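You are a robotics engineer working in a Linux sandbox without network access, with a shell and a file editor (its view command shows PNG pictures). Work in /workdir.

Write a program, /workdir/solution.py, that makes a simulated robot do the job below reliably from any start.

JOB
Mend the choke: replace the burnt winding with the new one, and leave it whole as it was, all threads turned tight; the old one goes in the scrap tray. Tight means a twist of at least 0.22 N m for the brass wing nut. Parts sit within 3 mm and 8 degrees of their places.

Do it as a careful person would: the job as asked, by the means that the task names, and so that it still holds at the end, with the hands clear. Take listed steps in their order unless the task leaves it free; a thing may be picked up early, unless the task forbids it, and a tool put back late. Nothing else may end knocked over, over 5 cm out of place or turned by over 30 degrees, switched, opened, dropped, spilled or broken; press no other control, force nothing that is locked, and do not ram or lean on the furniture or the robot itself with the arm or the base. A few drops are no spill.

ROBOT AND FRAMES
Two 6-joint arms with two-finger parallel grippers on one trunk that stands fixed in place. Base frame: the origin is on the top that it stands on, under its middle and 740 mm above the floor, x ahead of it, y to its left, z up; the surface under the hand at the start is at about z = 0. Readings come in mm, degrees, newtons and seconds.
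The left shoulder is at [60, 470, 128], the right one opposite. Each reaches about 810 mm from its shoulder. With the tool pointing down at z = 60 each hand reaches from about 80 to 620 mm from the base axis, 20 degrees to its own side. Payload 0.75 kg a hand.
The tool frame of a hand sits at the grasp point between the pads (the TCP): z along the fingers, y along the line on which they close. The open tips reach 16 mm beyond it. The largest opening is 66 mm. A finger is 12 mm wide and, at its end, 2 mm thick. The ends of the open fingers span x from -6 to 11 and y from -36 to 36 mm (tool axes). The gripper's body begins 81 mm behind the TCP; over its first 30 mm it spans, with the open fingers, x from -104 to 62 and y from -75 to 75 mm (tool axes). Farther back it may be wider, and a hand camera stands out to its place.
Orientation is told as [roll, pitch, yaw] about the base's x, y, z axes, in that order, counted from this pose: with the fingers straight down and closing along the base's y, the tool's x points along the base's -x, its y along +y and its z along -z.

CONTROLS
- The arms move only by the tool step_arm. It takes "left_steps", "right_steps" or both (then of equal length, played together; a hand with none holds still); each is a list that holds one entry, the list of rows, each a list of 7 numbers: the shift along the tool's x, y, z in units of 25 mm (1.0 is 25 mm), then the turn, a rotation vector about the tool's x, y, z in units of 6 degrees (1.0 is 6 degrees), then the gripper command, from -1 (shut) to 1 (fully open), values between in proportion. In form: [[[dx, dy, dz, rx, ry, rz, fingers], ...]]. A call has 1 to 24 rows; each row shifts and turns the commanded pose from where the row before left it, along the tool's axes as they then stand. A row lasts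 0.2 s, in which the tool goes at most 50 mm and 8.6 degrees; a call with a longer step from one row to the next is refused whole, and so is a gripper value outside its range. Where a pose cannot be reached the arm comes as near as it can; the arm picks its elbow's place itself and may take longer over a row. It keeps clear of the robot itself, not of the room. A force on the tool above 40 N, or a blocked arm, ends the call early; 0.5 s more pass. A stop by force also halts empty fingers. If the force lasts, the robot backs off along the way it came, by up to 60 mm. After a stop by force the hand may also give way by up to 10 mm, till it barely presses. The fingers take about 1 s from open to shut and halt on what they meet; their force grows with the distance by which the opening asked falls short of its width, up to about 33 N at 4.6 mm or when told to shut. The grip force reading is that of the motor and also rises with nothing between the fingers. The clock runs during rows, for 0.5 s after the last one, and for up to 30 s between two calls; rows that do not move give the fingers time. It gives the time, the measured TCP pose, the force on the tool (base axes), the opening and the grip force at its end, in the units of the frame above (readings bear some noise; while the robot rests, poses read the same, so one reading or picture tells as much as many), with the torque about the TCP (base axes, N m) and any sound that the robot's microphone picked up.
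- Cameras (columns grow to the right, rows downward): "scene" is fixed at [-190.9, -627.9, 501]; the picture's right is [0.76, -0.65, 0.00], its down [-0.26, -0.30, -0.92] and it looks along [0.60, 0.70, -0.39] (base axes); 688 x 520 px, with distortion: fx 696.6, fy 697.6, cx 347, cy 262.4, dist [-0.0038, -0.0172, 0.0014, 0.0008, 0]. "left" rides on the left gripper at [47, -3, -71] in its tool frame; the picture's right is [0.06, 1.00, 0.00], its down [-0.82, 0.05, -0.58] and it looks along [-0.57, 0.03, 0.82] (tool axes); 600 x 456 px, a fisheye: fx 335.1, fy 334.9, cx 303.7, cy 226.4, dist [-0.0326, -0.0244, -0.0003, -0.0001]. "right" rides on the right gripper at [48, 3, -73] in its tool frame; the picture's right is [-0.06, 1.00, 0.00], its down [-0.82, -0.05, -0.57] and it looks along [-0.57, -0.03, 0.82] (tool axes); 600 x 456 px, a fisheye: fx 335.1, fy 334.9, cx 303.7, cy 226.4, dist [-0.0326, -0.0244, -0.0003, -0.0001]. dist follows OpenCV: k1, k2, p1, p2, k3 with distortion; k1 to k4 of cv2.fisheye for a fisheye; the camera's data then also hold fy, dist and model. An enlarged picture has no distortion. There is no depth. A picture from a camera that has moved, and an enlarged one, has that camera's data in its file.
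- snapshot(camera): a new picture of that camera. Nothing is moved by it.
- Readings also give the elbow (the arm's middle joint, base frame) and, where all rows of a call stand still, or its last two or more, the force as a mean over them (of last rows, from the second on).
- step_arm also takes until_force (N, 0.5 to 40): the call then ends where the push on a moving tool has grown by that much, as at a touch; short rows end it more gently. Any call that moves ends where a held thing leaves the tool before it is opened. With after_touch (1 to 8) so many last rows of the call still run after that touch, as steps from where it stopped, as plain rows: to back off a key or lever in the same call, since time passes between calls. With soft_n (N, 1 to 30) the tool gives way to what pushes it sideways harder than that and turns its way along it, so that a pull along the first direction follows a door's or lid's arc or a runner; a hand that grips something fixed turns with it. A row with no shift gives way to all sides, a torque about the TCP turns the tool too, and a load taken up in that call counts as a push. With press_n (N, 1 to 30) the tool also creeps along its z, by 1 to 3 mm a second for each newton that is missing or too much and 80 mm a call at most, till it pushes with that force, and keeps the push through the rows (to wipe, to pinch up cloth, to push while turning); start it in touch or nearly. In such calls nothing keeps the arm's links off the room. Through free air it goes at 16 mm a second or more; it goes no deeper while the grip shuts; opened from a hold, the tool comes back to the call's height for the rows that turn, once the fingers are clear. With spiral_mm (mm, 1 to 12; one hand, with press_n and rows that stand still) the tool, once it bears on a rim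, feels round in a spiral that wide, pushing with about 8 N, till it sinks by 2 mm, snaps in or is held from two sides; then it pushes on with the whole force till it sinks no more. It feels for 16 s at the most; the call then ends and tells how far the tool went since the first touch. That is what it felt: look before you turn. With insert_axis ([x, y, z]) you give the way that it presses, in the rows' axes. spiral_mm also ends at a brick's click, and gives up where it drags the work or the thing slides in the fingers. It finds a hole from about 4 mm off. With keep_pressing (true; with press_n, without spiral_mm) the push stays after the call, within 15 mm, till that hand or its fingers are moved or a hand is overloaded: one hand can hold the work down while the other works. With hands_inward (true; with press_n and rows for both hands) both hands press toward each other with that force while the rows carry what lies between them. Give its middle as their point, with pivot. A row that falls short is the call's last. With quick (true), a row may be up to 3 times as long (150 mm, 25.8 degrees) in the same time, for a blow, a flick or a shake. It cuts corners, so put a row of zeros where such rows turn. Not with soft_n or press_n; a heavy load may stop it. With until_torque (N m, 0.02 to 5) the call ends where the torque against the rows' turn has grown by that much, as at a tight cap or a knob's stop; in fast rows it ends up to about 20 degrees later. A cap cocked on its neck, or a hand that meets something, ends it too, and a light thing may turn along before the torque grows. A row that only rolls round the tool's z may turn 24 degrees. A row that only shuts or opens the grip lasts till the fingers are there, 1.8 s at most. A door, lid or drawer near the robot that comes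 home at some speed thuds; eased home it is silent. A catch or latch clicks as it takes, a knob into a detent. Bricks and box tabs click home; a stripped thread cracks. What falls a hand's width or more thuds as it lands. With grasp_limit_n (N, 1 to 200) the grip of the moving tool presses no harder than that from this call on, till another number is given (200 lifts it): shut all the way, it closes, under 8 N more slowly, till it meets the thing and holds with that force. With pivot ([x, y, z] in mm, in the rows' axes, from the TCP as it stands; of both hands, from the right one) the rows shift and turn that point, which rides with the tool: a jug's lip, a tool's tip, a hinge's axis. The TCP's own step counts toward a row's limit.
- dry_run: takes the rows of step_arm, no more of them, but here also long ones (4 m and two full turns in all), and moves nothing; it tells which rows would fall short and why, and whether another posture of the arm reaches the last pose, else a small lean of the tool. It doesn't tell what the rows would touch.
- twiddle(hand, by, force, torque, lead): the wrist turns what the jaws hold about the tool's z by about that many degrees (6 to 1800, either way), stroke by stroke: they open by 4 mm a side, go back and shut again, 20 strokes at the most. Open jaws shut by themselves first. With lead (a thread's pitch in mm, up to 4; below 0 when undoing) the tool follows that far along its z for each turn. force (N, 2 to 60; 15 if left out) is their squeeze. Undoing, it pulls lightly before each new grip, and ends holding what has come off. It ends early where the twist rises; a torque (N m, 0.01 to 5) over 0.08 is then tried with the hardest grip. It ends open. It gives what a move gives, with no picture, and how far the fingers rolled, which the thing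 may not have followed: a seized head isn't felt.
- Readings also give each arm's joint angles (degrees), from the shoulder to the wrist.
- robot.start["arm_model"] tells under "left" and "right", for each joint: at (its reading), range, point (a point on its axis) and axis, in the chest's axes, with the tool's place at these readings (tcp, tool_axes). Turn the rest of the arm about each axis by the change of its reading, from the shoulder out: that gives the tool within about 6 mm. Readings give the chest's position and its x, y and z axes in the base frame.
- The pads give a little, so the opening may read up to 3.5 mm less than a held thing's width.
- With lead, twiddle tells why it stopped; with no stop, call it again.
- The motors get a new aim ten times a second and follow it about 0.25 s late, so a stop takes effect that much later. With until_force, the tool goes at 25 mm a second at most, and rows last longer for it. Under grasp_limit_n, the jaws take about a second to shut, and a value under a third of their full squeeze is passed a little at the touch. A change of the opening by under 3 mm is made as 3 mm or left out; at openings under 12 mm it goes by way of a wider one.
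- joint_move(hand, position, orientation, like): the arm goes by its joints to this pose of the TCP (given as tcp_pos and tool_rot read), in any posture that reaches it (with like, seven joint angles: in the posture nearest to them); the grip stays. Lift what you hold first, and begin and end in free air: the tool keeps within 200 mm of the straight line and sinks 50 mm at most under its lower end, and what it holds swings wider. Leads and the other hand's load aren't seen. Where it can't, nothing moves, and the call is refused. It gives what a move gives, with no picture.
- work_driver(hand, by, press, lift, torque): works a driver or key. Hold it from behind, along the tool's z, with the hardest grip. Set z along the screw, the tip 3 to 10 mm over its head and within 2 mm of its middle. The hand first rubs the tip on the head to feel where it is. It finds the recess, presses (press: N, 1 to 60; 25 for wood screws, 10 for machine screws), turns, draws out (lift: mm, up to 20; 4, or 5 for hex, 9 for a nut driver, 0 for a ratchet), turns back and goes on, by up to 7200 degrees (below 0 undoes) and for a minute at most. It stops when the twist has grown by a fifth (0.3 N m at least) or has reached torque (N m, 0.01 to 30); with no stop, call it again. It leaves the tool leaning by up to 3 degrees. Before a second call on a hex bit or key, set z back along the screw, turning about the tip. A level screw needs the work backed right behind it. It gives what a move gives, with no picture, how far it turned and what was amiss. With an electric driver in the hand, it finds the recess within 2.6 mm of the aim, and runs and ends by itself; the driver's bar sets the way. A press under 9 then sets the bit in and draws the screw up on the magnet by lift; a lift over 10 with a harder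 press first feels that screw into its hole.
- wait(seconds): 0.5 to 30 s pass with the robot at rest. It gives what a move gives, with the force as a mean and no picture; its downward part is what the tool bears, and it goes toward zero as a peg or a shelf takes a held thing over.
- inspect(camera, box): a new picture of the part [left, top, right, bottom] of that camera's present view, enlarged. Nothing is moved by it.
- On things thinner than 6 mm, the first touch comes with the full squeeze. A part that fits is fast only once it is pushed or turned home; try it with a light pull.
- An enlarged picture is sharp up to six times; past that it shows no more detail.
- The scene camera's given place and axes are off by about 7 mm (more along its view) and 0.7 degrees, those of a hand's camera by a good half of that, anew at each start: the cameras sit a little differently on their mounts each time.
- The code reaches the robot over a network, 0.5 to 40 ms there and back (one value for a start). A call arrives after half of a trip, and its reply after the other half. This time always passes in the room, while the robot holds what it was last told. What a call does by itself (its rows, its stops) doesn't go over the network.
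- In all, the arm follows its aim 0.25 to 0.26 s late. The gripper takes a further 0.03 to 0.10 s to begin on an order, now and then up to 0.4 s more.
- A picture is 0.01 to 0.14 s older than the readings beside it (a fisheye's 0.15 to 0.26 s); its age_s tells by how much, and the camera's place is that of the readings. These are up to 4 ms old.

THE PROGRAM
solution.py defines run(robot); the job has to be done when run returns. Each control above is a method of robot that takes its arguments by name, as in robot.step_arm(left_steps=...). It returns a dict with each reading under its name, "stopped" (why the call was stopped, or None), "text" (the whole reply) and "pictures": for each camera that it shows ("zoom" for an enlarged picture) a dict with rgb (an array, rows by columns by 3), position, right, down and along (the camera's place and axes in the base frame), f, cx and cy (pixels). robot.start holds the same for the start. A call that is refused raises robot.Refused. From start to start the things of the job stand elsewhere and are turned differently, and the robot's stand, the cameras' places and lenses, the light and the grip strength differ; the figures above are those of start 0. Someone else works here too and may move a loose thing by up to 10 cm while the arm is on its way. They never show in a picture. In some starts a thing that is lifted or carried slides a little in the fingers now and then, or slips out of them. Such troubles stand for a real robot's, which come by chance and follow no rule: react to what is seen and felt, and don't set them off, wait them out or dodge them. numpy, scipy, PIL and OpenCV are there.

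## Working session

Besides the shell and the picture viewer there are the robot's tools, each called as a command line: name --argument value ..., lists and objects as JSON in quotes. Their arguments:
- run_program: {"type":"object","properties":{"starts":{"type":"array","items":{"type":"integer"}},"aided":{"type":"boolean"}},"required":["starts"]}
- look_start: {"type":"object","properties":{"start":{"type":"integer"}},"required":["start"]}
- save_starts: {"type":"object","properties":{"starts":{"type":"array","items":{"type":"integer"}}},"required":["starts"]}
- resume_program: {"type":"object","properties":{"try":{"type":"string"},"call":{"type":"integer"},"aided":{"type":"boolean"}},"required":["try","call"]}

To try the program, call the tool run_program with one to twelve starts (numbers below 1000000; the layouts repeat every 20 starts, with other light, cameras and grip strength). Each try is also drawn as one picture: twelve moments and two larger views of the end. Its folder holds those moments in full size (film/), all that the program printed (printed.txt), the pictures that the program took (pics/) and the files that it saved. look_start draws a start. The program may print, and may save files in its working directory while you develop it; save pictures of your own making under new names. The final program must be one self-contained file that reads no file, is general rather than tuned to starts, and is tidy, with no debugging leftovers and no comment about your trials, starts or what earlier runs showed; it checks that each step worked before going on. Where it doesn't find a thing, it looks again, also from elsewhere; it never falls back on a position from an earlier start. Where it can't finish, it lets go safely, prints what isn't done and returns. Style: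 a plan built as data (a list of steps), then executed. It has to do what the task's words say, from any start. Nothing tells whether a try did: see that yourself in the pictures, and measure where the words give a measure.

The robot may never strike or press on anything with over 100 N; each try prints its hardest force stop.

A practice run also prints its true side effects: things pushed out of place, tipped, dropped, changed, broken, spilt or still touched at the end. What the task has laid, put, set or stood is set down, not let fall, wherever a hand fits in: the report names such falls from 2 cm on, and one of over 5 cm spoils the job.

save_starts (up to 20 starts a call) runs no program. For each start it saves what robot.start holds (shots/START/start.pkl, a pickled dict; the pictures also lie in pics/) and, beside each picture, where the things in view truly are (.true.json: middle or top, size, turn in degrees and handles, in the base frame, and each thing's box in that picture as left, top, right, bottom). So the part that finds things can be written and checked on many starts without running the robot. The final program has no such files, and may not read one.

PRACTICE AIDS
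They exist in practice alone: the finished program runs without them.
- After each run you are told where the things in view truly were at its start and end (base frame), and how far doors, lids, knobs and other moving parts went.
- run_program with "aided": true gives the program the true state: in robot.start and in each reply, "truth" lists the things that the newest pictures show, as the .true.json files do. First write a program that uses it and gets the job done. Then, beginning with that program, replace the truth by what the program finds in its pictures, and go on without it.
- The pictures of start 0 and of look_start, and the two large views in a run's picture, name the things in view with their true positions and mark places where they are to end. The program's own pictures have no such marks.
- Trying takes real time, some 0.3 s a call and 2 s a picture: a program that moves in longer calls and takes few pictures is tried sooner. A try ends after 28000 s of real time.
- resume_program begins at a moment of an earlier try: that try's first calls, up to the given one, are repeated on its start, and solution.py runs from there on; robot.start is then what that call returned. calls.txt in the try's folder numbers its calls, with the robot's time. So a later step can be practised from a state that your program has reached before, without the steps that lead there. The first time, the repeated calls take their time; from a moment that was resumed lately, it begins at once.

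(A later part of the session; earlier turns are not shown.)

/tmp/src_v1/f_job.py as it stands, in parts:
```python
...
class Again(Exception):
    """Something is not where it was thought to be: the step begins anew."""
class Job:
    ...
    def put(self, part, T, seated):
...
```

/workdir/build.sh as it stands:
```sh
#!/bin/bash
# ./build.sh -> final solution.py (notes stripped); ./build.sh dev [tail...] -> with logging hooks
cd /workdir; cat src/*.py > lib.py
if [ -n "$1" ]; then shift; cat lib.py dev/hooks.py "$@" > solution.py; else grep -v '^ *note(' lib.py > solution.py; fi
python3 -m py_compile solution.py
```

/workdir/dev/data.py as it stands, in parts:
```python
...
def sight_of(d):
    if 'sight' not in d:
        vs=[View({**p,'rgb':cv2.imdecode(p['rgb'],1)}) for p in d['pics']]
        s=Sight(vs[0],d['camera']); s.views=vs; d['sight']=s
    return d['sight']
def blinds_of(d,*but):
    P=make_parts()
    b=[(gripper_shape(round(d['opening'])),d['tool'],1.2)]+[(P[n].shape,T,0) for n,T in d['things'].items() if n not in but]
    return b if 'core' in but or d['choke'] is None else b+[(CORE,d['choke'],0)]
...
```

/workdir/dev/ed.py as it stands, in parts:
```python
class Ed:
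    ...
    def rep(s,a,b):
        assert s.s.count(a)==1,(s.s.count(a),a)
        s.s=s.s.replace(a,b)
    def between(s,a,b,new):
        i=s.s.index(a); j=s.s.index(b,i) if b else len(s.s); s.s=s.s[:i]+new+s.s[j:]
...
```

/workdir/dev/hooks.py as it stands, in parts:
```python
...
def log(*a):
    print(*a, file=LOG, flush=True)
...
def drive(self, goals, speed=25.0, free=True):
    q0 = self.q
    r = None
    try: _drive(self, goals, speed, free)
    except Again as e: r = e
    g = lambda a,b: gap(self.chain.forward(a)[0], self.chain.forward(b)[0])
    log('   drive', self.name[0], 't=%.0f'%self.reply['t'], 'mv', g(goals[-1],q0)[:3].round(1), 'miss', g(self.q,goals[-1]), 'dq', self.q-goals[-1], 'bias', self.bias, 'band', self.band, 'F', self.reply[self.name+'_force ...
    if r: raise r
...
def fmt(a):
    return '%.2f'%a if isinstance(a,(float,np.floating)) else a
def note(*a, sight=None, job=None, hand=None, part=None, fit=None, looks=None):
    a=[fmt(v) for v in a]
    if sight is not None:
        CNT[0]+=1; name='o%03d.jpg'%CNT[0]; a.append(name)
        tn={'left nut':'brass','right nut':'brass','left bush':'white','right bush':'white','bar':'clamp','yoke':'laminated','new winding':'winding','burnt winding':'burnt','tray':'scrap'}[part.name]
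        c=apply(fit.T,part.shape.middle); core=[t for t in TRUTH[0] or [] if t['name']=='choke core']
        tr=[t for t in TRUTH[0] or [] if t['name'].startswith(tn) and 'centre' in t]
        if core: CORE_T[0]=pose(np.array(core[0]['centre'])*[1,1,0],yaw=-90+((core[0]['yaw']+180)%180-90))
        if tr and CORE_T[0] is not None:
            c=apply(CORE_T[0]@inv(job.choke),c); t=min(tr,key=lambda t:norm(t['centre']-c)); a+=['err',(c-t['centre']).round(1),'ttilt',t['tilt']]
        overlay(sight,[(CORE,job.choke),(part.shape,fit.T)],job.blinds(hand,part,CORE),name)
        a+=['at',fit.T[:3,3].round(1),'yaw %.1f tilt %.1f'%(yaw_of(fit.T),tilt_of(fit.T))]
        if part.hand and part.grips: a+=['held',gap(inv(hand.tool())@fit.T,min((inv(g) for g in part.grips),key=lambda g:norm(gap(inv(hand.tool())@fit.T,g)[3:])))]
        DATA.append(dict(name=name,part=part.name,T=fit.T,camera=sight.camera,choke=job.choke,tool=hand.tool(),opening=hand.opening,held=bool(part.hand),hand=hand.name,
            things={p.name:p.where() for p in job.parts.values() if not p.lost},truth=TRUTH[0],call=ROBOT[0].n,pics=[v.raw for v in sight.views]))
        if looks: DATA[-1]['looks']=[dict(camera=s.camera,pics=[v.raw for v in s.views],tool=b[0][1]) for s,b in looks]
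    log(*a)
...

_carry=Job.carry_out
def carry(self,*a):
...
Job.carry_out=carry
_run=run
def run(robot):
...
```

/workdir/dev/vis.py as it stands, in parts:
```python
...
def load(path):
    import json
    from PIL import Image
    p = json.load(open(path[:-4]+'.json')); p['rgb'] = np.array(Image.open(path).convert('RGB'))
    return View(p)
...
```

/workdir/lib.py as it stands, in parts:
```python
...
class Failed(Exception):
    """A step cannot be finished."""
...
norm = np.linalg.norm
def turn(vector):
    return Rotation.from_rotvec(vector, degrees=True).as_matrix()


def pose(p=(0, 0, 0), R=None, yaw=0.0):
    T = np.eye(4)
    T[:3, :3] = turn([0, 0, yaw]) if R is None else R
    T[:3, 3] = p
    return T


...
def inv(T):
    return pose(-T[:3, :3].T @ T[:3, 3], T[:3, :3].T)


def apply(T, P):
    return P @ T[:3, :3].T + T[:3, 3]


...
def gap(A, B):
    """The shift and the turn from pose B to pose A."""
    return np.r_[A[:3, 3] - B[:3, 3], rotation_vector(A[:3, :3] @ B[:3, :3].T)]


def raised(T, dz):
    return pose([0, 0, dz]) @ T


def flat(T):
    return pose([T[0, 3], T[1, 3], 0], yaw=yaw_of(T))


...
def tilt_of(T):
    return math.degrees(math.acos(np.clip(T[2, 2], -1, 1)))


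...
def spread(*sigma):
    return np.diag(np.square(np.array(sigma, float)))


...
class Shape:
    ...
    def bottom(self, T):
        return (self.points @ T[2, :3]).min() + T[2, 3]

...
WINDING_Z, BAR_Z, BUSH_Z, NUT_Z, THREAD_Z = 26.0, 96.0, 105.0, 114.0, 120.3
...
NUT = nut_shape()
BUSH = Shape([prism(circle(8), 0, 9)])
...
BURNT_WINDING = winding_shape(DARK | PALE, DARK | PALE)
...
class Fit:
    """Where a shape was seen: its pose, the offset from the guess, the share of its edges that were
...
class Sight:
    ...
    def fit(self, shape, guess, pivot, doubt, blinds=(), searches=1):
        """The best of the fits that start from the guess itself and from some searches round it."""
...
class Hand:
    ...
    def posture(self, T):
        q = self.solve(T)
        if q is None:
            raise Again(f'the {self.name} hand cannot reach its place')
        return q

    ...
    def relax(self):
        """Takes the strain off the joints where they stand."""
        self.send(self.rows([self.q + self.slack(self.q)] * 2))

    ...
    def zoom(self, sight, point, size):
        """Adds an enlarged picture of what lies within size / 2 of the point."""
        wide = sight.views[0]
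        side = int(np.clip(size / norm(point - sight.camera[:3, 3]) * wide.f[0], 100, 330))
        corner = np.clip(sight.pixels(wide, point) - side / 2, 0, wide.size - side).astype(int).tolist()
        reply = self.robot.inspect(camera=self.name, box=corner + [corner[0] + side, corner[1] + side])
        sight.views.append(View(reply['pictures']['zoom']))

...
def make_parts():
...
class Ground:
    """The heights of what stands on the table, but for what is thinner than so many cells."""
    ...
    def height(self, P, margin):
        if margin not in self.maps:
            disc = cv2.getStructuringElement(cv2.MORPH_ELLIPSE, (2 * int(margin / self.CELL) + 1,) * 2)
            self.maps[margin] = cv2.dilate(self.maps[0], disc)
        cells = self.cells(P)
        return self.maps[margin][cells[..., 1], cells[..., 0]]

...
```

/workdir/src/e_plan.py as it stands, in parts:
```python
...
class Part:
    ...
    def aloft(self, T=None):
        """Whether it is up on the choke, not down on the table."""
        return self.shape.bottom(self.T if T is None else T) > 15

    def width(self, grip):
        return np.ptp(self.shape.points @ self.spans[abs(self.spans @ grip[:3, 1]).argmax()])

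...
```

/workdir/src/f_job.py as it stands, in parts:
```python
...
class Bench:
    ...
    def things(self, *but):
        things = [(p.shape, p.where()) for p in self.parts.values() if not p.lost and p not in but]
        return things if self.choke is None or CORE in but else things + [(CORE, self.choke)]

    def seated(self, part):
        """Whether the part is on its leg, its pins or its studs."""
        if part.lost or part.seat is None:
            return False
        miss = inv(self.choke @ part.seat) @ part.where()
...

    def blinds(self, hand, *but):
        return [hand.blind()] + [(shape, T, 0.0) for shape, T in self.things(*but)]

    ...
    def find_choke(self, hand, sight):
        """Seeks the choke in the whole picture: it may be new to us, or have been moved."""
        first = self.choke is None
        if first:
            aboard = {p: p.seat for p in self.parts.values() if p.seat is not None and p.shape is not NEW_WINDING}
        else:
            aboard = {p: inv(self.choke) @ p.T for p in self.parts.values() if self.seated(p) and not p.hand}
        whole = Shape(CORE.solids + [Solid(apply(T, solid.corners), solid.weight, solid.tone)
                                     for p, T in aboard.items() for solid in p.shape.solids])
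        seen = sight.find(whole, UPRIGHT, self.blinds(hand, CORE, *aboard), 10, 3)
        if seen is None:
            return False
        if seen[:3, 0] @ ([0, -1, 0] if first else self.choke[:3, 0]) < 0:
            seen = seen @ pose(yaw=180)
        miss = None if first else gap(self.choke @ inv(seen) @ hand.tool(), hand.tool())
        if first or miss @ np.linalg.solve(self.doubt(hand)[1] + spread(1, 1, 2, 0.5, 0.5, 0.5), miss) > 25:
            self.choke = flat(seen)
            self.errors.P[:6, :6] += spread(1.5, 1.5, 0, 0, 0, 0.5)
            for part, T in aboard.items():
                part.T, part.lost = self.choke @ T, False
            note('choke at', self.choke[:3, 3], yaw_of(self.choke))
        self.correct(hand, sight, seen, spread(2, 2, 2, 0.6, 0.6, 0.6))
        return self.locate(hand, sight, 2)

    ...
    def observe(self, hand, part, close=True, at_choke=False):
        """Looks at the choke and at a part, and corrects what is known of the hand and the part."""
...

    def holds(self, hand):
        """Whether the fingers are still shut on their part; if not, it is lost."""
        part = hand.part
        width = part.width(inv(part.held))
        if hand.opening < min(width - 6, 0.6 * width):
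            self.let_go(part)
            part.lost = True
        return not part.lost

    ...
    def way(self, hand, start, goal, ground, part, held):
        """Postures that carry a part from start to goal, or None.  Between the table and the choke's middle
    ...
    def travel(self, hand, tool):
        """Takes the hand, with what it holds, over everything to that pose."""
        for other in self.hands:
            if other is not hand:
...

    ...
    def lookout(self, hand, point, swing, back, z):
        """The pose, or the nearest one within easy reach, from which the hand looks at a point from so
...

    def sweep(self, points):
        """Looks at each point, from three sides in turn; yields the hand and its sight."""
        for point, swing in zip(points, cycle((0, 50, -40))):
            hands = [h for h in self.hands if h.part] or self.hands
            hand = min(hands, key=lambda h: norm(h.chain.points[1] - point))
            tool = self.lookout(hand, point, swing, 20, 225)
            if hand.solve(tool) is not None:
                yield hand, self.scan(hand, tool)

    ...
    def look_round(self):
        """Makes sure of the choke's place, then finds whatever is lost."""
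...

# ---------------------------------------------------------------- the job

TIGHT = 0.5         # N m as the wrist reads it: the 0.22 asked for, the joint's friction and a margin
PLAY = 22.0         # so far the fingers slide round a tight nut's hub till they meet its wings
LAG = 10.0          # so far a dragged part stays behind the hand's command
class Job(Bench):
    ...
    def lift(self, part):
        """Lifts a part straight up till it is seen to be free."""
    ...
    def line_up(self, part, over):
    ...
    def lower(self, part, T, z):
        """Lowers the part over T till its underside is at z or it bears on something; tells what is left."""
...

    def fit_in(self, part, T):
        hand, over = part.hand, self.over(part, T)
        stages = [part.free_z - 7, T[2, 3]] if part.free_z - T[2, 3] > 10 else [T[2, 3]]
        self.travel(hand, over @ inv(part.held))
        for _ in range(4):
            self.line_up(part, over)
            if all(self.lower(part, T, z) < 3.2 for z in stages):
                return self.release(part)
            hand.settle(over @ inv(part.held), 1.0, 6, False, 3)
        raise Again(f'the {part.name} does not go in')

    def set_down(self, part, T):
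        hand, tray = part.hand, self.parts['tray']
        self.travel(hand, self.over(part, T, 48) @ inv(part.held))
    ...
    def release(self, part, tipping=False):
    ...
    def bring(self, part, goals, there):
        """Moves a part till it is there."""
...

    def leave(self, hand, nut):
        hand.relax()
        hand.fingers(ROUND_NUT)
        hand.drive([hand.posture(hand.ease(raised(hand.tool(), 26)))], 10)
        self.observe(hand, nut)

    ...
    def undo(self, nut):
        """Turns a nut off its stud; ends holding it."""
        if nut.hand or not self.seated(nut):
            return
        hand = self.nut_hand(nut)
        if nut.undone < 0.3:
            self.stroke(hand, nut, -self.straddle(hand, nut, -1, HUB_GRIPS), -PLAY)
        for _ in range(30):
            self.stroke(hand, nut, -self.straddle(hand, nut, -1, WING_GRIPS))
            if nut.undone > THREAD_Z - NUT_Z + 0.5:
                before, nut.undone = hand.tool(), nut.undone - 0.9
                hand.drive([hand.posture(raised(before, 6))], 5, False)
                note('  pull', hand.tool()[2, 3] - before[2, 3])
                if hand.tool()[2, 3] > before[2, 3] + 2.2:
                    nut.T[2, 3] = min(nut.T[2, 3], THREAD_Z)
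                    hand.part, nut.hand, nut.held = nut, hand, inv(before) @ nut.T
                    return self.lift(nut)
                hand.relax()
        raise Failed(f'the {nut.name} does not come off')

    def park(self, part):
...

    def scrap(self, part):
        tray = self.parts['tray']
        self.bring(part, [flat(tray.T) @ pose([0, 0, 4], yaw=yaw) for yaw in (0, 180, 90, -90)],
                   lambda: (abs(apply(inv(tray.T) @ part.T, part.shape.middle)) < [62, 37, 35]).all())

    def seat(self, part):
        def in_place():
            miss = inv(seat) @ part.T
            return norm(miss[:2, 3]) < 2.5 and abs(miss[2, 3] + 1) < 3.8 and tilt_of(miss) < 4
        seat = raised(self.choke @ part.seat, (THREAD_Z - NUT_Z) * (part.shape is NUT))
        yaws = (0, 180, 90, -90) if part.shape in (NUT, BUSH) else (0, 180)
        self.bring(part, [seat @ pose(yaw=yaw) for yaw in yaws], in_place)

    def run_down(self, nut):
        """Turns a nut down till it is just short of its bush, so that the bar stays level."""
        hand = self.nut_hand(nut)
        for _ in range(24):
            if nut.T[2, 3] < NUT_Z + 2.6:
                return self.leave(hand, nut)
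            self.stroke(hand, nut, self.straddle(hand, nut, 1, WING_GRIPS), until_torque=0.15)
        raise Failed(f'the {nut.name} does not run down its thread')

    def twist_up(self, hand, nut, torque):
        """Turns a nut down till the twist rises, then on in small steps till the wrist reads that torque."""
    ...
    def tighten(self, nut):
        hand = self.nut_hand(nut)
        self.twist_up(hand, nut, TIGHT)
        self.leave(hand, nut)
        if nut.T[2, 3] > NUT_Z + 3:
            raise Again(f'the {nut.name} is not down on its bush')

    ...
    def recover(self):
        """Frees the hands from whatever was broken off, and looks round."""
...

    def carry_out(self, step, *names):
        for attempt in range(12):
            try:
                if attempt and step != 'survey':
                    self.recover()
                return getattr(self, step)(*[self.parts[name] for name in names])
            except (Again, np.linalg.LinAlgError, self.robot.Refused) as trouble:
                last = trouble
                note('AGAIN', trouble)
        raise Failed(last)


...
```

```bash
cd /workdir && for r in 020 022 024 025 027; do for d in runs/${r}_*; do awk -v n=${d##*/} '/^STEP/{s=$0} /AGAIN/{print n, "|", s, "|", $0}' $d/log.txt | head -2; done; done | sed 's/STEP //; s/AGAIN //' | cut -c1-140; python3 - <<'E'
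import pickle, numpy as np
C=pickle.load(open('/workdir/runs/027_start118/calls.pkl','rb'))
for n in range(558,570):
    k,kw,r=C[n-1]
    y=[ (t['centre'],t['tilt'],t['yaw']) for t in r.get('truth') or [] if t['name'].startswith('lamin')]
    print(n,k,r.get('t'),r.get('left_tcp_pos'),r.get('left_force'),y)
E
```

```text
020_start48 | snug right nut call 764 t 1088.6 | the fingers missed the right nut
020_start49 | seat new winding call 375 t 571.3 | the new winding is not seen at its place
020_start52 | park yoke call 331 t 509.2 | the right hand was stopped
020_start54 | seat new winding call 348 t 536.8 | the new winding is not seen at its place
022_start61 | dropper bar call 362 t 556.7 | the left hand was stopped
022_start61 | dropper bar call 362 t 556.7 | the left hand was stopped
022_start62 | dropper bar call 323 t 513.1 | the bar has been turned over
022_start62 | dropper bar call 323 t 513.1 | the bar has been turned over
022_start72 | dropper bar call 310 t 490.4 | the fingers missed the bar
022_start72 | dropper bar call 310 t 490.4 | the fingers missed the bar
022_start74 | dropper bar call 352 t 559.9 | the left hand was stopped
022_start74 | dropper bar call 352 t 559.9 | the fingers missed the bar
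024_start32 | seat new winding call 338 t 541.4 | the new winding is not seen at its place
024_start53 | run_down right nut call 694 t 1026.0 | the right hand finds no way
024_start53 | run_down right nut call 694 t 1026.0 | the right hand finds no way
024_start54 | seat new winding call 374 t 586.6 | the new winding is not seen at its place
024_start66 | seat yoke call 412 t 647.2 | the yoke is not seen at its place
024_start67 | undo right nut call 145 t 226.3 | the fingers missed the right nut
024_start67 | park bar call 307 t 489.5 | the left hand was stopped
024_start69 | park yoke call 312 t 491.2 | the left hand was stopped
024_start70 | seat bar call 436 t 671.1 | the left hand was stopped
024_start71 | scrap burnt winding call 330 t 514.9 | the burnt winding is not seen at its place
025_start53 | park yoke call 295 t 478.8 | the left hand was stopped
025_start78 | tighten right nut call 893 t 1340.2 | the fingers missed the right nut
025_start80 | park yoke call 306 t 489.4 | the left hand was stopped
025_start80 | seat yoke call 408 t 662.5 | the left hand was stopped
025_start81 | seat left bush call 495 t 759.9 | the left bush is not seen at its place
025_start82 | snug right nut call 831 t 1222.3 | the fingers missed the right nut
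025_start83 | undo right nut call 148 t 228.6 | the fingers missed the right nut
025_start85 | seat bar call 416 t 643.3 | the bar is not seen at its place
027_start118 | undo right nut call 148 t 233.4 | the fingers missed the right nut
027_start118 | undo right nut call 148 t 233.4 | the right nut is not seen at its place
027_start119 | seat bar call 433 t 674.0 | the bar is not seen at its place
558 step_arm 860.8 [372.2, 71.2, 153.6] [5.6, -7.3, 0.0] [([370.0, 69.0, 85.0], 0, -90.0)]
559 snapshot None None None [([370.0, 69.0, 85.0], 0, -90.0)]
560 inspect None None None [([370.0, 69.0, 85.0], 0, -90.0)]
561 step_arm 863.5 [372.4, 70.6, 145.0] [-0.5, 3.0, -2.3] [([370.0, 69.0, 85.0], 0, -90.0)]
562 step_arm 865.2 [372.4, 70.8, 140.4] [1.0, -2.0, -1.0] [([370.0, 69.0, 85.0], 0, -90.0)]
563 step_arm 867.9 [371.6, 70.8, 129.9] [2.0, -2.7, 7.4] [([370.0, 69.0, 85.0], 0, -90.0)]
564 step_arm 870.4 [372.1, 70.5, 128.8] [-1.9, 3.8, 5.7] [([484.0, 74.0, 12.0], 2, -89.0)]
565 step_arm 872.9 [372.0, 70.5, 128.8] [1.7, -3.4, 11.2] [([485.0, 74.0, 11.0], 0, -89.0)]
566 step_arm 875.6 [372.8, 71.1, 158.0] [-2.7, 3.7, -4.4] [([485.0, 74.0, 11.0], 0, -89.0)]
567 step_arm 877.1 [372.0, 71.4, 155.1] [-2.9, 4.3, -6.2] [([485.0, 74.0, 11.0], 0, -89.0)]
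568 snapshot None None None [([485.0, 74.0, 11.0], 0, -89.0)]
569 inspect None None None [([485.0, 74.0, 11.0], 0, -89.0)]
```

```bash
cd /workdir && cp -r src src_v4 && cat > dev/t20.py <<'E'
import sys; sys.path.insert(0,'/workdir/dev')
from data import *
import glob, collections
P=make_parts()
UNDER={'yoke':'new winding','bar':'yoke','left bush':'bar','right bush':'bar','left nut':'left bush','right nut':'right bush'}
def test(d,name,blinds):
    s=sight_of(d); T=d['choke']@P[name].seat; sh=P[name].shape
    doubt=spread(1,1,1.2,.6,.6,.01) if sh is BUSH else spread(.8,.8,1.2,.7,.7,1)
    f=s.fit(sh,T,T,doubt,blinds,2)
    w=s.fit(sh,T,T,doubt*9,blinds,4) if f.score<.6 else f
    return f.score,f.amount,w.score,norm(w.offset[:3])
out=collections.defaultdict(list)
for run in sys.argv[2:]:
    D=load(run); done=set()
    for k,d in list(D.items())[::-1]:
        n=d['part']
        if not d['held'] or P[n].seat is None: continue
        m=inv(d['choke']@P[n].seat)@d['T']
        if norm(m[:2,3])>3 or n in done: continue
        done.add(n)
        if n in UNDER: out[n.split()[-1]+' over '+UNDER[n].split()[-1]].append((*test(d,UNDER[n],blinds_of(d,UNDER[n])),run,k))
        if n in UNDER.values() and n!='yoke': out['NO '+n.split()[-1]].append((*test(d,n,blinds_of(d)),run,k))
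pickle.dump(out,open(sys.argv[1],'wb'))
E
(python3 dev/t20.py /tmp/a.pkl $(ls runs | grep ^025_) & python3 dev/t20.py /tmp/b.pkl $(ls runs | grep ^027_); wait); python3 - <<'E'
import pickle, numpy as np
np.set_printoptions(precision=2,suppress=True,linewidth=200)
a,b=[pickle.load(open(f'/tmp/{x}.pkl','rb')) for x in 'ab']
for k in a:
    L=a[k]+b[k]; A=np.array([l[:4] for l in L]); q=[0,5,50,95,100]
    print(k,len(L),'score',np.percentile(A[:,0],q),'amount',np.percentile(A[:,1],q).round(),'wide',np.percentile(A[:,2],q))
    print('    ',[(round(l[0],2),l[4][4:],l[5]) for l in sorted(L,reverse=k.startswith('NO'))[:3]])
E
```

```text
nut over bush 48 score [0.6  0.65 0.77 0.84 0.86] amount [19. 42. 46. 48. 49.] wide [0.6  0.65 0.77 0.84 0.86]
     [(np.float64(0.6), 'start118', 'o048'), (np.float64(0.65), 'start82', 'o107'), (np.float64(0.65), 'start80', 'o108')]
bush over bar 48 score [0.73 0.76 0.82 0.86 0.87] amount [ 83. 117. 135. 180. 189.] wide [0.73 0.76 0.82 0.86 0.87]
     [(np.float64(0.73), 'start84', 'o102'), (np.float64(0.76), 'start81', 'o126'), (np.float64(0.76), 'start77', 'o120')]
NO bush 48 score [0.13 0.15 0.19 0.31 0.42] amount [28. 32. 42. 46. 50.] wide [0.24 0.31 0.42 0.5  0.53]
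     [(np.float64(0.42), 'start82', 'o125'), (np.float64(0.36), 'start120', 'o121'), (np.float64(0.31), 'start116', 'o101')]
bar over yoke 24 score [0.   0.   0.   0.72 0.95] amount [ 0.  0.  0. 12. 22.] wide [0.   0.   0.   0.85 0.95]
     [(0.0, 'start75', 'o090'), (0.0, 'start76', 'o092'), (0.0, 'start77', 'o088')]
NO bar 24 score [0. 0. 0. 0. 0.] amount [0. 0. 0. 0. 0.] wide [0. 0. 0. 0. 0.]
     [(0.0, 'start123', 'o092'), (0.0, 'start122', 'o095'), (0.0, 'start121', 'o088')]
yoke over winding 24 score [0.56 0.57 0.68 0.78 0.78] amount [28. 28. 31. 35. 36.] wide [0.62 0.63 0.69 0.78 0.78]
     [(np.float64(0.56), 'start84', 'o085'), (np.float64(0.56), 'start78', 'o083'), (np.float64(0.62), 'start119', 'o080')]
NO winding 24 score [0.22 0.35 0.47 0.52 0.53] amount [ 50.  78. 102. 124. 133.] wide [0.47 0.47 0.54 0.6  0.64]
     [(np.float64(0.53), 'start113', 'o081'), (np.float64(0.52), 'start122', 'o079'), (np.float64(0.51), 'start119', 'o075')]
```

```bash
cd /workdir && grep -h "^  pull" runs/02[0-7]_*/log.txt | awk '{print $2}' | sort -n | tr '\n' ' '; echo; for f in runs/02[0-7]_*/log.txt; do awk -v f=${f:5:12} '/drive/{d=$0} /^  pull/{ if ($2<3.2 || p) print f, $2, substr(d,1,230); p=($2<2.2)}' $f; done | sed 's/  */ /g; s/bias.*band/band/' | cut -c1-200
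```

```text
1.29 1.58 1.61 1.91 2.70 2.92 3.00 3.00 3.08 3.21 3.41 3.49 3.67 3.68 3.97 4.22 4.25 4.34 4.45 4.45 4.47 4.48 4.51 4.55 4.55 4.59 4.63 4.67 4.68 4.70 4.70 4.72 4.75 4.78 4.79 4.83 4.86 4.86 4.87 4.88 4.92 4.93 4.95 5.04 5.05 5.05 5.06 5.07 5.07 5.10 5.12 5.21 5.22 5.22 5.25 5.25 5.28 5.29 5.35 5.38 5.39 5.48 5.51 5.56 5.58 5.63 5.72 5.74 5.84 5.88 5.91 5.96 5.96 5.97 6.02 6.03 6.05 6.08 6.09 6.16 6.17 6.18 6.22 6.27 6.28 6.29 6.32 6.32 6.38 6.43 6.58 6.84 6.85 6.88 6.90 7.01 7.02 7.08 7.18 7.22 7.37 7.43 7.47 8.16 9.01 9.03 9.15 9.17 9.41 9.70 9.81 10.48 11.00 11.10 11.11 11.32 11.39 12.16 12.21 
020_start58/ 1.29 drive r t=401 mv [-0.1 0. 6. ] miss [ 0.13 -0.34 -4.73 -0.29 0.19 0. ] dq [-0.03 0.14 0.65 0. -0.44 -0.01] band [0.14 1.18 0.36 0.13 0.2 0.18] F [2.1, 1.6, -2.0] 
020_start58/ 1.91 drive r t=424 mv [-0.1 0. 6. ] miss [ 0.41 0.67 -4.1 -0.35 0.17 -0.03] dq [ 0.02 0.66 -0.44 -0.05 0.17 0.03] band [0.13 1.21 0.36 0.12 0.21 0.18] F [7.2, 8.4, 2.7] 
020_start58/ 2.70 drive r t=451 mv [-0.1 0. 6. ] miss [-0.39 -0.61 -3.31 -0.13 -0.01 0.05] dq [ 0.03 -0.33 1.25 -0.07 -0.81 0.01] band [0.14 1.33 0.31 0.12 0.17 0.17] F [5.8, 8.7, 0.3] 
024_start50/ 2.92 drive l t=241 mv [ 0. -0. 6.] miss [-0.14 0.02 -3.07 0.02 0.02 -0.01] dq [ 0.01 0.1 0.44 0. -0.51 0. ] band [0.11 1.04 0.39 0.11 0.17 0.14] F [3.1, -4.0, -0.9] 
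024_start67/ 1.58 drive r t=412 mv [ 0. -0.1 6. ] miss [ 0.81 0.72 -4.4 -0.35 0.23 0.01] dq [-0.02 0.76 -0.55 -0.01 0.21 -0.03] band [0.13 1.25 0.39 0.14 0.2 0.18] F [3.8, 5.0, 0.4] 
024_start67/ 11.32 drive r t=433 mv [ 0. -0. 6.] miss [-0.29 -0.17 5.32 0.28 -0.23 0.08] dq [ 0.02 -0.3 -0.47 -0.02 0.41 -0.04] band [0.13 1.27 0.39 0.14 0.2 0.18] F [-6.6, -9.8, -3.5] 
025_start81/ 3.08 drive r t=388 mv [ 0. -0.1 6. ] miss [-0.09 -0.11 -2.92 0.04 -0.03 -0.01] dq [ 0. -0.26 1.05 -0. -0.83 0. ] band [0.11 1.24 0.23 0.12 0.16 0.18] F [9.7, 13.2, 3.1] 
027_start112 3.00 drive l t=201 mv [-0. 0.1 6. ] miss [-0.45 0.28 -2.98 0.06 0.15 0.11] dq [-0.01 -0.01 0.59 0.08 -0.45 0.07] band [0.12 1.34 0.32 0.17 0.18 0.11] F [4.5, -6.3, 0.6] 
027_start118 1.61 drive r t=418 mv [-0. 0. 6.] miss [ 0.5 0.72 -4.42 -0.29 0.19 0.08] dq [-0.01 0.59 -0.24 0.01 -0.01 -0.08] band [0.12 1.33 0.28 0.14 0.17 0.17] F [1.2, 1.8, -0.7] 
027_start122 3.00 drive r t=391 mv [ 0. -0.1 6. ] miss [ 0.05 0.21 -3.03 -0.32 0.14 0.04] dq [ 0.03 0.39 -0.14 -0.06 0.09 -0.02] band [0.12 1.23 0.35 0.1 0.18 0.15] F [9.5, 13.3, 4.0] 
```

```bash
cd /workdir && cat dev/drops.py | head -40; cat dev/ed.py; sed -n 1,60p src/a_geometry.py; grep -n "class Shape" -A32 src/a_geometry.py
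```

```text
# ======== drop harness
LOOKS=[]; ST=dict(drop=False)
_ev=Evidence.__init__; _rum=Job.rummage; EV=[]
def ev(self,sight,blinds):
    _ev(self,sight,blinds); EV.append(dict(camera=sight.camera,pics=[sight.views[0].raw],tool=blinds[0][1],opening=66))
Evidence.__init__=ev
def rum(job,part,points,last):
    EV.clear(); F=_rum(job,part,points,last)
    common=dict(part=part.name,last=last,choke=job.choke,things={p.name:p.where() for p in job.parts.values() if not p.lost},F=F)
    LOOKS.append([{**e,**common} for e in EV]); log('  looks',len(LOOKS)-1,len(EV)); return F
Job.rummage=rum
class Dropped(Exception): pass
RNG=[None]
def drop(job,part,T):
    hand=part.hand; rng=RNG[0]; over=raised(job.over(part,T),6)
    for _ in range(20):
        a=rng.choice([-90,90])+(rng.uniform(-90,90) if part.shape.radius<30 else rng.normal()*3); u=rng.uniform(2,90) if rng.random()<0.7 else rng.uniform(0,10)
        D=pose(job.choke[:3,:3]@turn([0,0,a])@[u,0,0])@over@pose(yaw=rng.normal())
        q=hand.solve(D@inv(part.held))
        if q is not None and q[2]>20: break
    job.travel(hand,D@inv(part.held)); hand.settle(D@inv(part.held),1.5)
    log('DROP',part.name,(inv(job.choke)@part.where())[:3,3].round())
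    job.let_go(part); hand.send([[0]*6+[hand.grip]]*5); part.lost=True
    raise Dropped
_fit_in=Job.fit_in
Job.fit_in=lambda job,part,T: drop(job,part,T) if ST['drop'] else _fit_in(job,part,T)
def dropper(job,part):
    seat=job.choke@part.seat
    ST['drop']=True
    try:
        if part.lost: job.recover()
        job.bring(part,[seat@pose(yaw=y) for y in ((0,180,90,-90) if part.shape in (NUT,BUSH) else (0,180))],lambda:False)
    except Dropped:
        job.recover()
    finally: ST['drop']=False
Job.dropper=dropper
def D_(n,k): return [('dropper',n)]*k
DPLAN=PLAN[:7]+D_('bar',3)+[('park','bar')]+D_('yoke',3)+[('park','yoke')]+D_('burnt winding',1)+[('scrap','burnt winding')]+D_('new winding',2)+[('seat','new winding')]+D_('yoke',1)+[('seat','yoke')]+D_('bar',2)+[('seat','bar')]+D_('left nut',1)+D_('right bush',1)+[('seat','right bush'),('seat','left bush'),('seat','left nut'),('clear',)]
def _run(robot):
class Ed:
    def __init__(s,p): s.p='/workdir/'+p; s.s=open(s.p).read()
    def rep(s,a,b):
        assert s.s.count(a)==1,(s.s.count(a),a)
        s.s=s.s.replace(a,b)
    def between(s,a,b,new):
        i=s.s.index(a); j=s.s.index(b,i) if b else len(s.s); s.s=s.s[:i]+new+s.s[j:]
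    def __enter__(s): return s
    def __exit__(s,e,*a):
        if e is None: open(s.p,'w').write(s.s)
"""Mend the choke: take it apart, swap the burnt winding for the new one, put it together again.

The arms' readings are some degrees off, so every step is guided by the hand cameras: wire models of the
choke and its parts are fitted to the edges in the pictures.  Lengths are in mm, angles in degrees, and a
pose is a 4 x 4 matrix.  A part's origin is the middle of its underside, with x along the choke.
"""
import math
from functools import lru_cache
from itertools import cycle, islice, product

import cv2
import numpy as np
from scipy.spatial import ConvexHull
from scipy.spatial.transform import Rotation


class Failed(Exception):
    """A step cannot be finished."""


    """Something is not as it was thought to be: the robot looks round and begins the step anew."""


# ---------------------------------------------------------------- poses

DOWN = np.diag([-1.0, 1.0, -1.0])       # the tool's axes with the fingers straight down
norm = np.linalg.norm


def turn(vector):
    return Rotation.from_rotvec(vector, degrees=True).as_matrix()


def pose(p=(0, 0, 0), R=None, yaw=0.0):
    T = np.eye(4)
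    T[:3, :3] = turn([0, 0, yaw]) if R is None else R
    T[:3, 3] = p
    return T


def rigid(T):
    return pose(T[:3, 3], Rotation.from_matrix(T[:3, :3]).as_matrix())


def inv(T):
    return pose(-T[:3, :3].T @ T[:3, 3], T[:3, :3].T)


def apply(T, P):
    return P @ T[:3, :3].T + T[:3, 3]


def twist(d):
    return pose(d[:3], turn(d[3:]))


def rotation_vector(R):
    return Rotation.from_matrix(R).as_rotvec(degrees=True)

150:class Shape:
151-    """Convex solids and drawn edges that make up one rigid thing."""
152-
153-    def __init__(self, solids, rims=()):
154-        self.solids = solids
155-        edges = np.vstack([s.edges for s in solids] + list(rims))
156-        self.edges = edges[edges[:, 13] > 0]
157-        self.planes = np.vstack([s.planes for s in solids])
158-        self.first = np.cumsum([0] + [len(s.planes) for s in solids])[:-1]
159-        self.points = np.vstack([np.vstack([s.corners, s.skin]) for s in solids])
160-        self.tones = np.concatenate([np.full(len(s.corners) + len(s.skin), s.tone) for s in solids])
161-        low, high = self.points.min(0), self.points.max(0)
162-        self.middle, self.radius = (low + high) / 2, norm(high - low) / 2
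163-
164-    def bottom(self, T):
165-        return (self.points @ T[2, :3]).min() + T[2, 3]
166-
167-    def hides(self, eye, P, grow=0.0):
168-        """Which of the points P cannot be seen from the eye."""
169-        d0 = self.planes[:, :3] @ eye + self.planes[:, 3] - grow
170-        d1 = P @ self.planes[:, :3].T + self.planes[:, 3] - grow
171-        t = d0 / (d0 - d1 + 1e-12)
172-        enter = np.where(d0 > 0, np.where(d1 < 0, t, 9.0), 0.0)
173-        leave = np.where((d0 <= 0) & (d1 > 0), t, 1.0)
174-        return (np.maximum.reduceat(enter, self.first, 1) < np.minimum.reduceat(leave, self.first, 1)).any(1)
175-
176-
```

```bash
cd /workdir && cat > /tmp/e1.py <<'E'
import sys; sys.path.insert(0,'/workdir/dev')
from ed import Ed
with Ed('src/e_plan.py') as e:
    e.rep('''    def width(self, grip):
''','''    def covers(self, other):
        """Whether it is up on the choke, in the way of the other part."""
        return self.aloft() and self.seat[2, 3] > other.seat[2, 3] and abs(self.seat[0, 3] - other.seat[0, 3]) < 100

    def width(self, grip):
''')
with Ed('src/f_job.py') as e:
    e.rep('''    def blinds(self, hand, *but):
''','''    def aboard(self):
        return [part for part in self.parts.values() if self.seated(part) and not part.hand]

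    def at_goal(self, part):
        """Whether the part is where it is to end: the burnt winding in the tray, any other on the choke."""
        if part.shape is not BURNT_WINDING:
            return self.seated(part)
        return (abs(apply(inv(self.parts['tray'].T) @ part.T, part.shape.middle)) < [62, 37, 35]).all()

    def blinds(self, hand, *but):
''')
    e.rep('''for p in self.parts.values() if self.seated(p) and not p.hand}''','''for p in self.aboard()}''')
    e.rep('''    def holds(self, hand):
''','''    def glance(self, hand, sight, part):
        """How well a part fits the pictures right where it is thought to be."""
        fit = sight.fit(part.shape, part.T, part.T, spread(1, 1, 1.2, 0.7, 0.7, 1), self.blinds(hand, part))
        note('  glance', part.name, fit.score, fit.amount, fit.offset)
        return fit

    def holds(self, hand):
''')
    e.rep('''    def sweep(self, points):
''','''    def sweep(self, points, back=20):
''')
    e.rep('''tool = self.lookout(hand, point, swing, 20, 225)''','''tool = self.lookout(hand, point, swing, back, 225)''')
    e.rep('''

# ---------------------------------------------------------------- the job
''','''
    def confirm(self, part):
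        """Seeks a part anew, to make sure that it is still where it was put."""
        part.lost = True
        self.look_round()
        if not self.at_goal(part):
            raise Again(f'the {part.name} has left its place')

    def check(self, *parts):
        """Looks from the side whether these parts are still where they were put."""
        unseen = list(parts)
        while unseen:
            part = unseen[0]
            point = apply(part.T, part.shape.middle)
            for hand, sight in self.sweep([point] * 3, 110):
                hand.zoom(sight, point, 230)
                note('  check', part.name, sight=sight, job=self, hand=hand, part=part, fit=Fit(part.T, None))
                fits = [self.glance(hand, sight, other) for other in unseen]
                unseen = [other for other, fit in zip(unseen, fits) if fit.score < 0.6 or fit.amount < 10]
                if part not in unseen:
                    break
            else:
                self.confirm(unseen.pop(0))


# ---------------------------------------------------------------- the job
''')
    e.rep('''        self.travel(hand, over @ inv(part.held))
        for _ in range(4):
            self.line_up(part, over)
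            if all(self.lower(part, T, z) < 3.2 for z in stages):
                return self.release(part)
''','''        self.travel(hand, over @ inv(part.held))
        self.mind_base(part)
        for _ in range(4):
            self.line_up(part, over)
            if all(self.lower(part, T, z) < 3.2 for z in stages):
                self.release(part)
                if part.T[2, 3] < T[2, 3] - 4.8:
                    self.check(*self.aboard())
                return
''')
    e.rep('''    def fit_in(self, part, T):
''','''    def mind_base(self, part):
        """Makes sure, as far as it shows from here, that what the held part is to rest on is still there."""
        hand, tool = part.hand, part.hand.tool()
        sight = self.observe(hand, part, at_choke=True)
        for base in sorted((other for other in self.aboard() if part.covers(other)), key=lambda p: -p.T[2, 3])[:1]:
            fit = self.glance(hand, sight, base)
            if fit.amount > 24 and fit.score < 0.48:
                self.confirm(base)
                self.travel(hand, tool)

    def fit_in(self, part, T):
''')
    e.rep('''    def leave(self, hand, nut):
''','''    def gives_way(self, hand):
        """Pulls lightly at what the hand grips; tells whether it came along."""
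        before = hand.tool()
        for far in (6, 11):
            hand.drive([hand.posture(raised(before, far))], 5, False)
            note('  pull', hand.tool()[2, 3] - before[2, 3])
            if hand.tool()[2, 3] > before[2, 3] + 2.2:
                return True
        hand.relax()
        return False

    def leave(self, hand, nut):
''')
    e.rep('''                hand.drive([hand.posture(raised(before, 6))], 5, False)
                note('  pull', hand.tool()[2, 3] - before[2, 3])
                if hand.tool()[2, 3] > before[2, 3] + 2.2:
''','''                if self.gives_way(hand):
''')
    e.rep('''                    return self.lift(nut)
                hand.relax()
''','''                    return self.lift(nut)
''')
    e.rep('''        if nut.undone < 0.3:
''','''        if nut.undone < 1.5:
''')
    e.between('    def scrap(self, part):','    def run_down(self, nut):','''    def scrap(self, part):
        tray = flat(self.parts['tray'].T)
        self.bring(part, [tray @ pose([0, 0, 4], yaw=yaw) for yaw in (0, 180, 90, -90)], lambda: self.at_goal(part))

    def seat(self, part):
        """Puts a part in its place on the choke, a nut on top of its thread; first parks whatever is in the way."""
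        def in_place():
            miss = inv(seat) @ part.T
            return norm(miss[:2, 3]) < 2.5 and -4.8 - thread < miss[2, 3] < 2.8 and tilt_of(miss) < 4
        thread = (THREAD_Z - NUT_Z) * (part.shape is NUT)
        seat = raised(self.choke @ part.seat, thread)
        for other in sorted(self.parts.values(), key=lambda p: (not p.hand, -p.T[2, 3])):
            if other is not part and not in_place() and (other.hand or other.covers(part)):
                self.park(other)
        yaws = (0, 180, 90, -90) if part.shape in (NUT, BUSH) else (0, 180)
        self.bring(part, [seat @ pose(yaw=yaw) for yaw in yaws], in_place)

''')
    e.rep('''        self.twist_up(hand, nut, TIGHT)
''','''        self.twist_up(hand, nut, TIGHT)
        nut.undone = 0.0
''')
    e.between('    def carry_out(self, step, *names):',None,'''    def carry_out(self, plan):
        """Does the steps in turn.  After a trouble it looks round, then takes up the step again, or goes back
        to an earlier one whose part has left its place."""
        self.done, troubles, shaken = 0, [0] * len(plan), False
        while self.done < len(plan):
            try:
                if shaken:
                    self.recover()
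                    for k, (step, *names) in enumerate(plan[:self.done]):
                        if step in ('scrap', 'seat') and not self.at_goal(self.parts[names[0]]):
                            self.done = min(self.done, k)
                step, *names = plan[self.done]
                note('STEP', step, *names)
                getattr(self, step)(*[self.parts[name] for name in names])
                self.done, shaken = self.done + 1, False
            except (Again, np.linalg.LinAlgError, self.robot.Refused) as trouble:
                note('AGAIN', trouble)
                troubles[self.done] += 1
                shaken = plan[self.done] != ('survey',)
                if troubles[self.done] == 12:
                    raise Failed(trouble) from None


PLAN = [('survey',),
        ('undo', 'left nut'), ('park', 'left nut'), ('park', 'left bush'),
        ('undo', 'right nut'), ('park', 'right nut'), ('park', 'right bush'),
        ('park', 'bar'), ('park', 'yoke'), ('scrap', 'burnt winding'),
        ('seat', 'new winding'), ('seat', 'yoke'), ('seat', 'bar'), ('check', 'new winding', 'yoke', 'bar'),
        ('seat', 'left bush'), ('seat', 'left nut'), ('run_down', 'left nut'),
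        ('seat', 'right bush'), ('seat', 'right nut'), ('run_down', 'right nut'), ('snug', 'right nut'),
        ('tighten', 'left nut'), ('tighten', 'right nut'), ('tighten', 'left nut'),
        ('check', 'new winding', 'yoke', 'bar', 'left bush', 'right bush', 'burnt winding'), ('clear',)]


def run(robot):
    job = Job(robot)
    try:
        job.carry_out(PLAN)
        print('The choke is mended.')
    except Exception as why:            # whatever went wrong, the hands have to be freed
        print(f'Stopped: {why}.  Not done:', ', '.join(' '.join(step) for step in PLAN[job.done:]))
        try:
            job.carry_out([('clear',)])
        except Failed as why:
            print(f'The hands are not clear: {why}.')
''')
with Ed('dev/hooks.py') as e:
    e.between('_carry=Job.carry_out','_run=run','')
    e.rep('''    a=[fmt(v) for v in a]
''','''    a=[fmt(v) for v in a]
    if a[0]=='STEP': a+=['call',ROBOT[0].n,'t',ROBOT[0].t]
''')
E
python3 /tmp/e1.py && sed -n 40,70p dev/drops.py
```

```text
def _run(robot):
    job=Job(robot); RNG[0]=np.random.default_rng(int(abs(robot.start['left_tcp_pos'][0])*100))
    bad=set()
    for k,step in enumerate(DPLAN):
        if step[-1] in bad:
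            if step[0]=='seat': break
            continue
        try: job.carry_out(*step)
        except Failed as why:
            log('FAILED',step,why); print('failed',k,step,why); bad.add(step[-1])
            if step[0]!='dropper' or job.parts[step[1]].lost or job.parts[step[1]].aloft(): break
        finally: pickle.dump(LOOKS,open('looks.pkl','wb'))
```

```bash
cd /workdir && python3 - <<'E'
import sys; sys.path.insert(0,'/workdir/dev')
from ed import Ed
with Ed('src/f_job.py') as e:
    e.rep("('check', 'new winding', 'yoke', 'bar', 'left bush', 'right bush', 'burnt winding'), ('clear',)]","('check', 'new winding', 'burnt winding'), ('clear',)]")
E
cat > dev/thefts.py <<'E'

# ======== theft harness: the robot itself moves a placed part away, then forgets that it did
PENDING=['new winding','yoke','bar','left bush','right nut','burnt winding']
def steal(job,part):
    PENDING.remove(part.name); was=part.T.copy(); rng=np.random.default_rng(int(abs(job.choke[0,3])*1000)+len(PENDING))
    ground=Ground(job.things(part)); goals=[]
    for _ in range(400):
        a=rng.uniform(0,360); T=flat(pose(turn([0,0,a])@[rng.uniform(85,135),0,0])@was)
        if ground.height(apply(T,part.shape.points),12).max()==0 and T[0,3]>200: goals.append(T)
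    log('THEFT',part.name,len(goals))
    tray=job.parts['tray']
    job.bring(part,goals[:12],lambda: part.shape.bottom(part.T)<3.2 and norm(gap(part.T,was)[:2])>60)
    log('STOLEN',part.name,part.T[:3,3].round(),'from',was[:3,3].round()); part.T=was
_seat,_check=Job.seat,Job.check
def seat(job,part):
    if part.name=='left bush' and PENDING[:1]==['bar']: steal(job,job.parts['bar'])
    _seat(job,part)
    if PENDING[:1]==[part.name] and part.name!='bar' and (part.name!='yoke' or BACK[0]): steal(job,part)
    elif part.name=='new winding': BACK[0]=True
BACK=[False]
def check(job,*parts):
    if PENDING[:1]==['burnt winding'] and parts[-1].name=='burnt winding': steal(job,parts[-1])
    _check(job,*parts)
Job.seat,Job.check=seat,check
E
./build.sh dev dev/thefts.py && python3 dev/lint.py
```

```text
unused import time
unused local overlay W
unused local steal tray
unused def __getattr__
```

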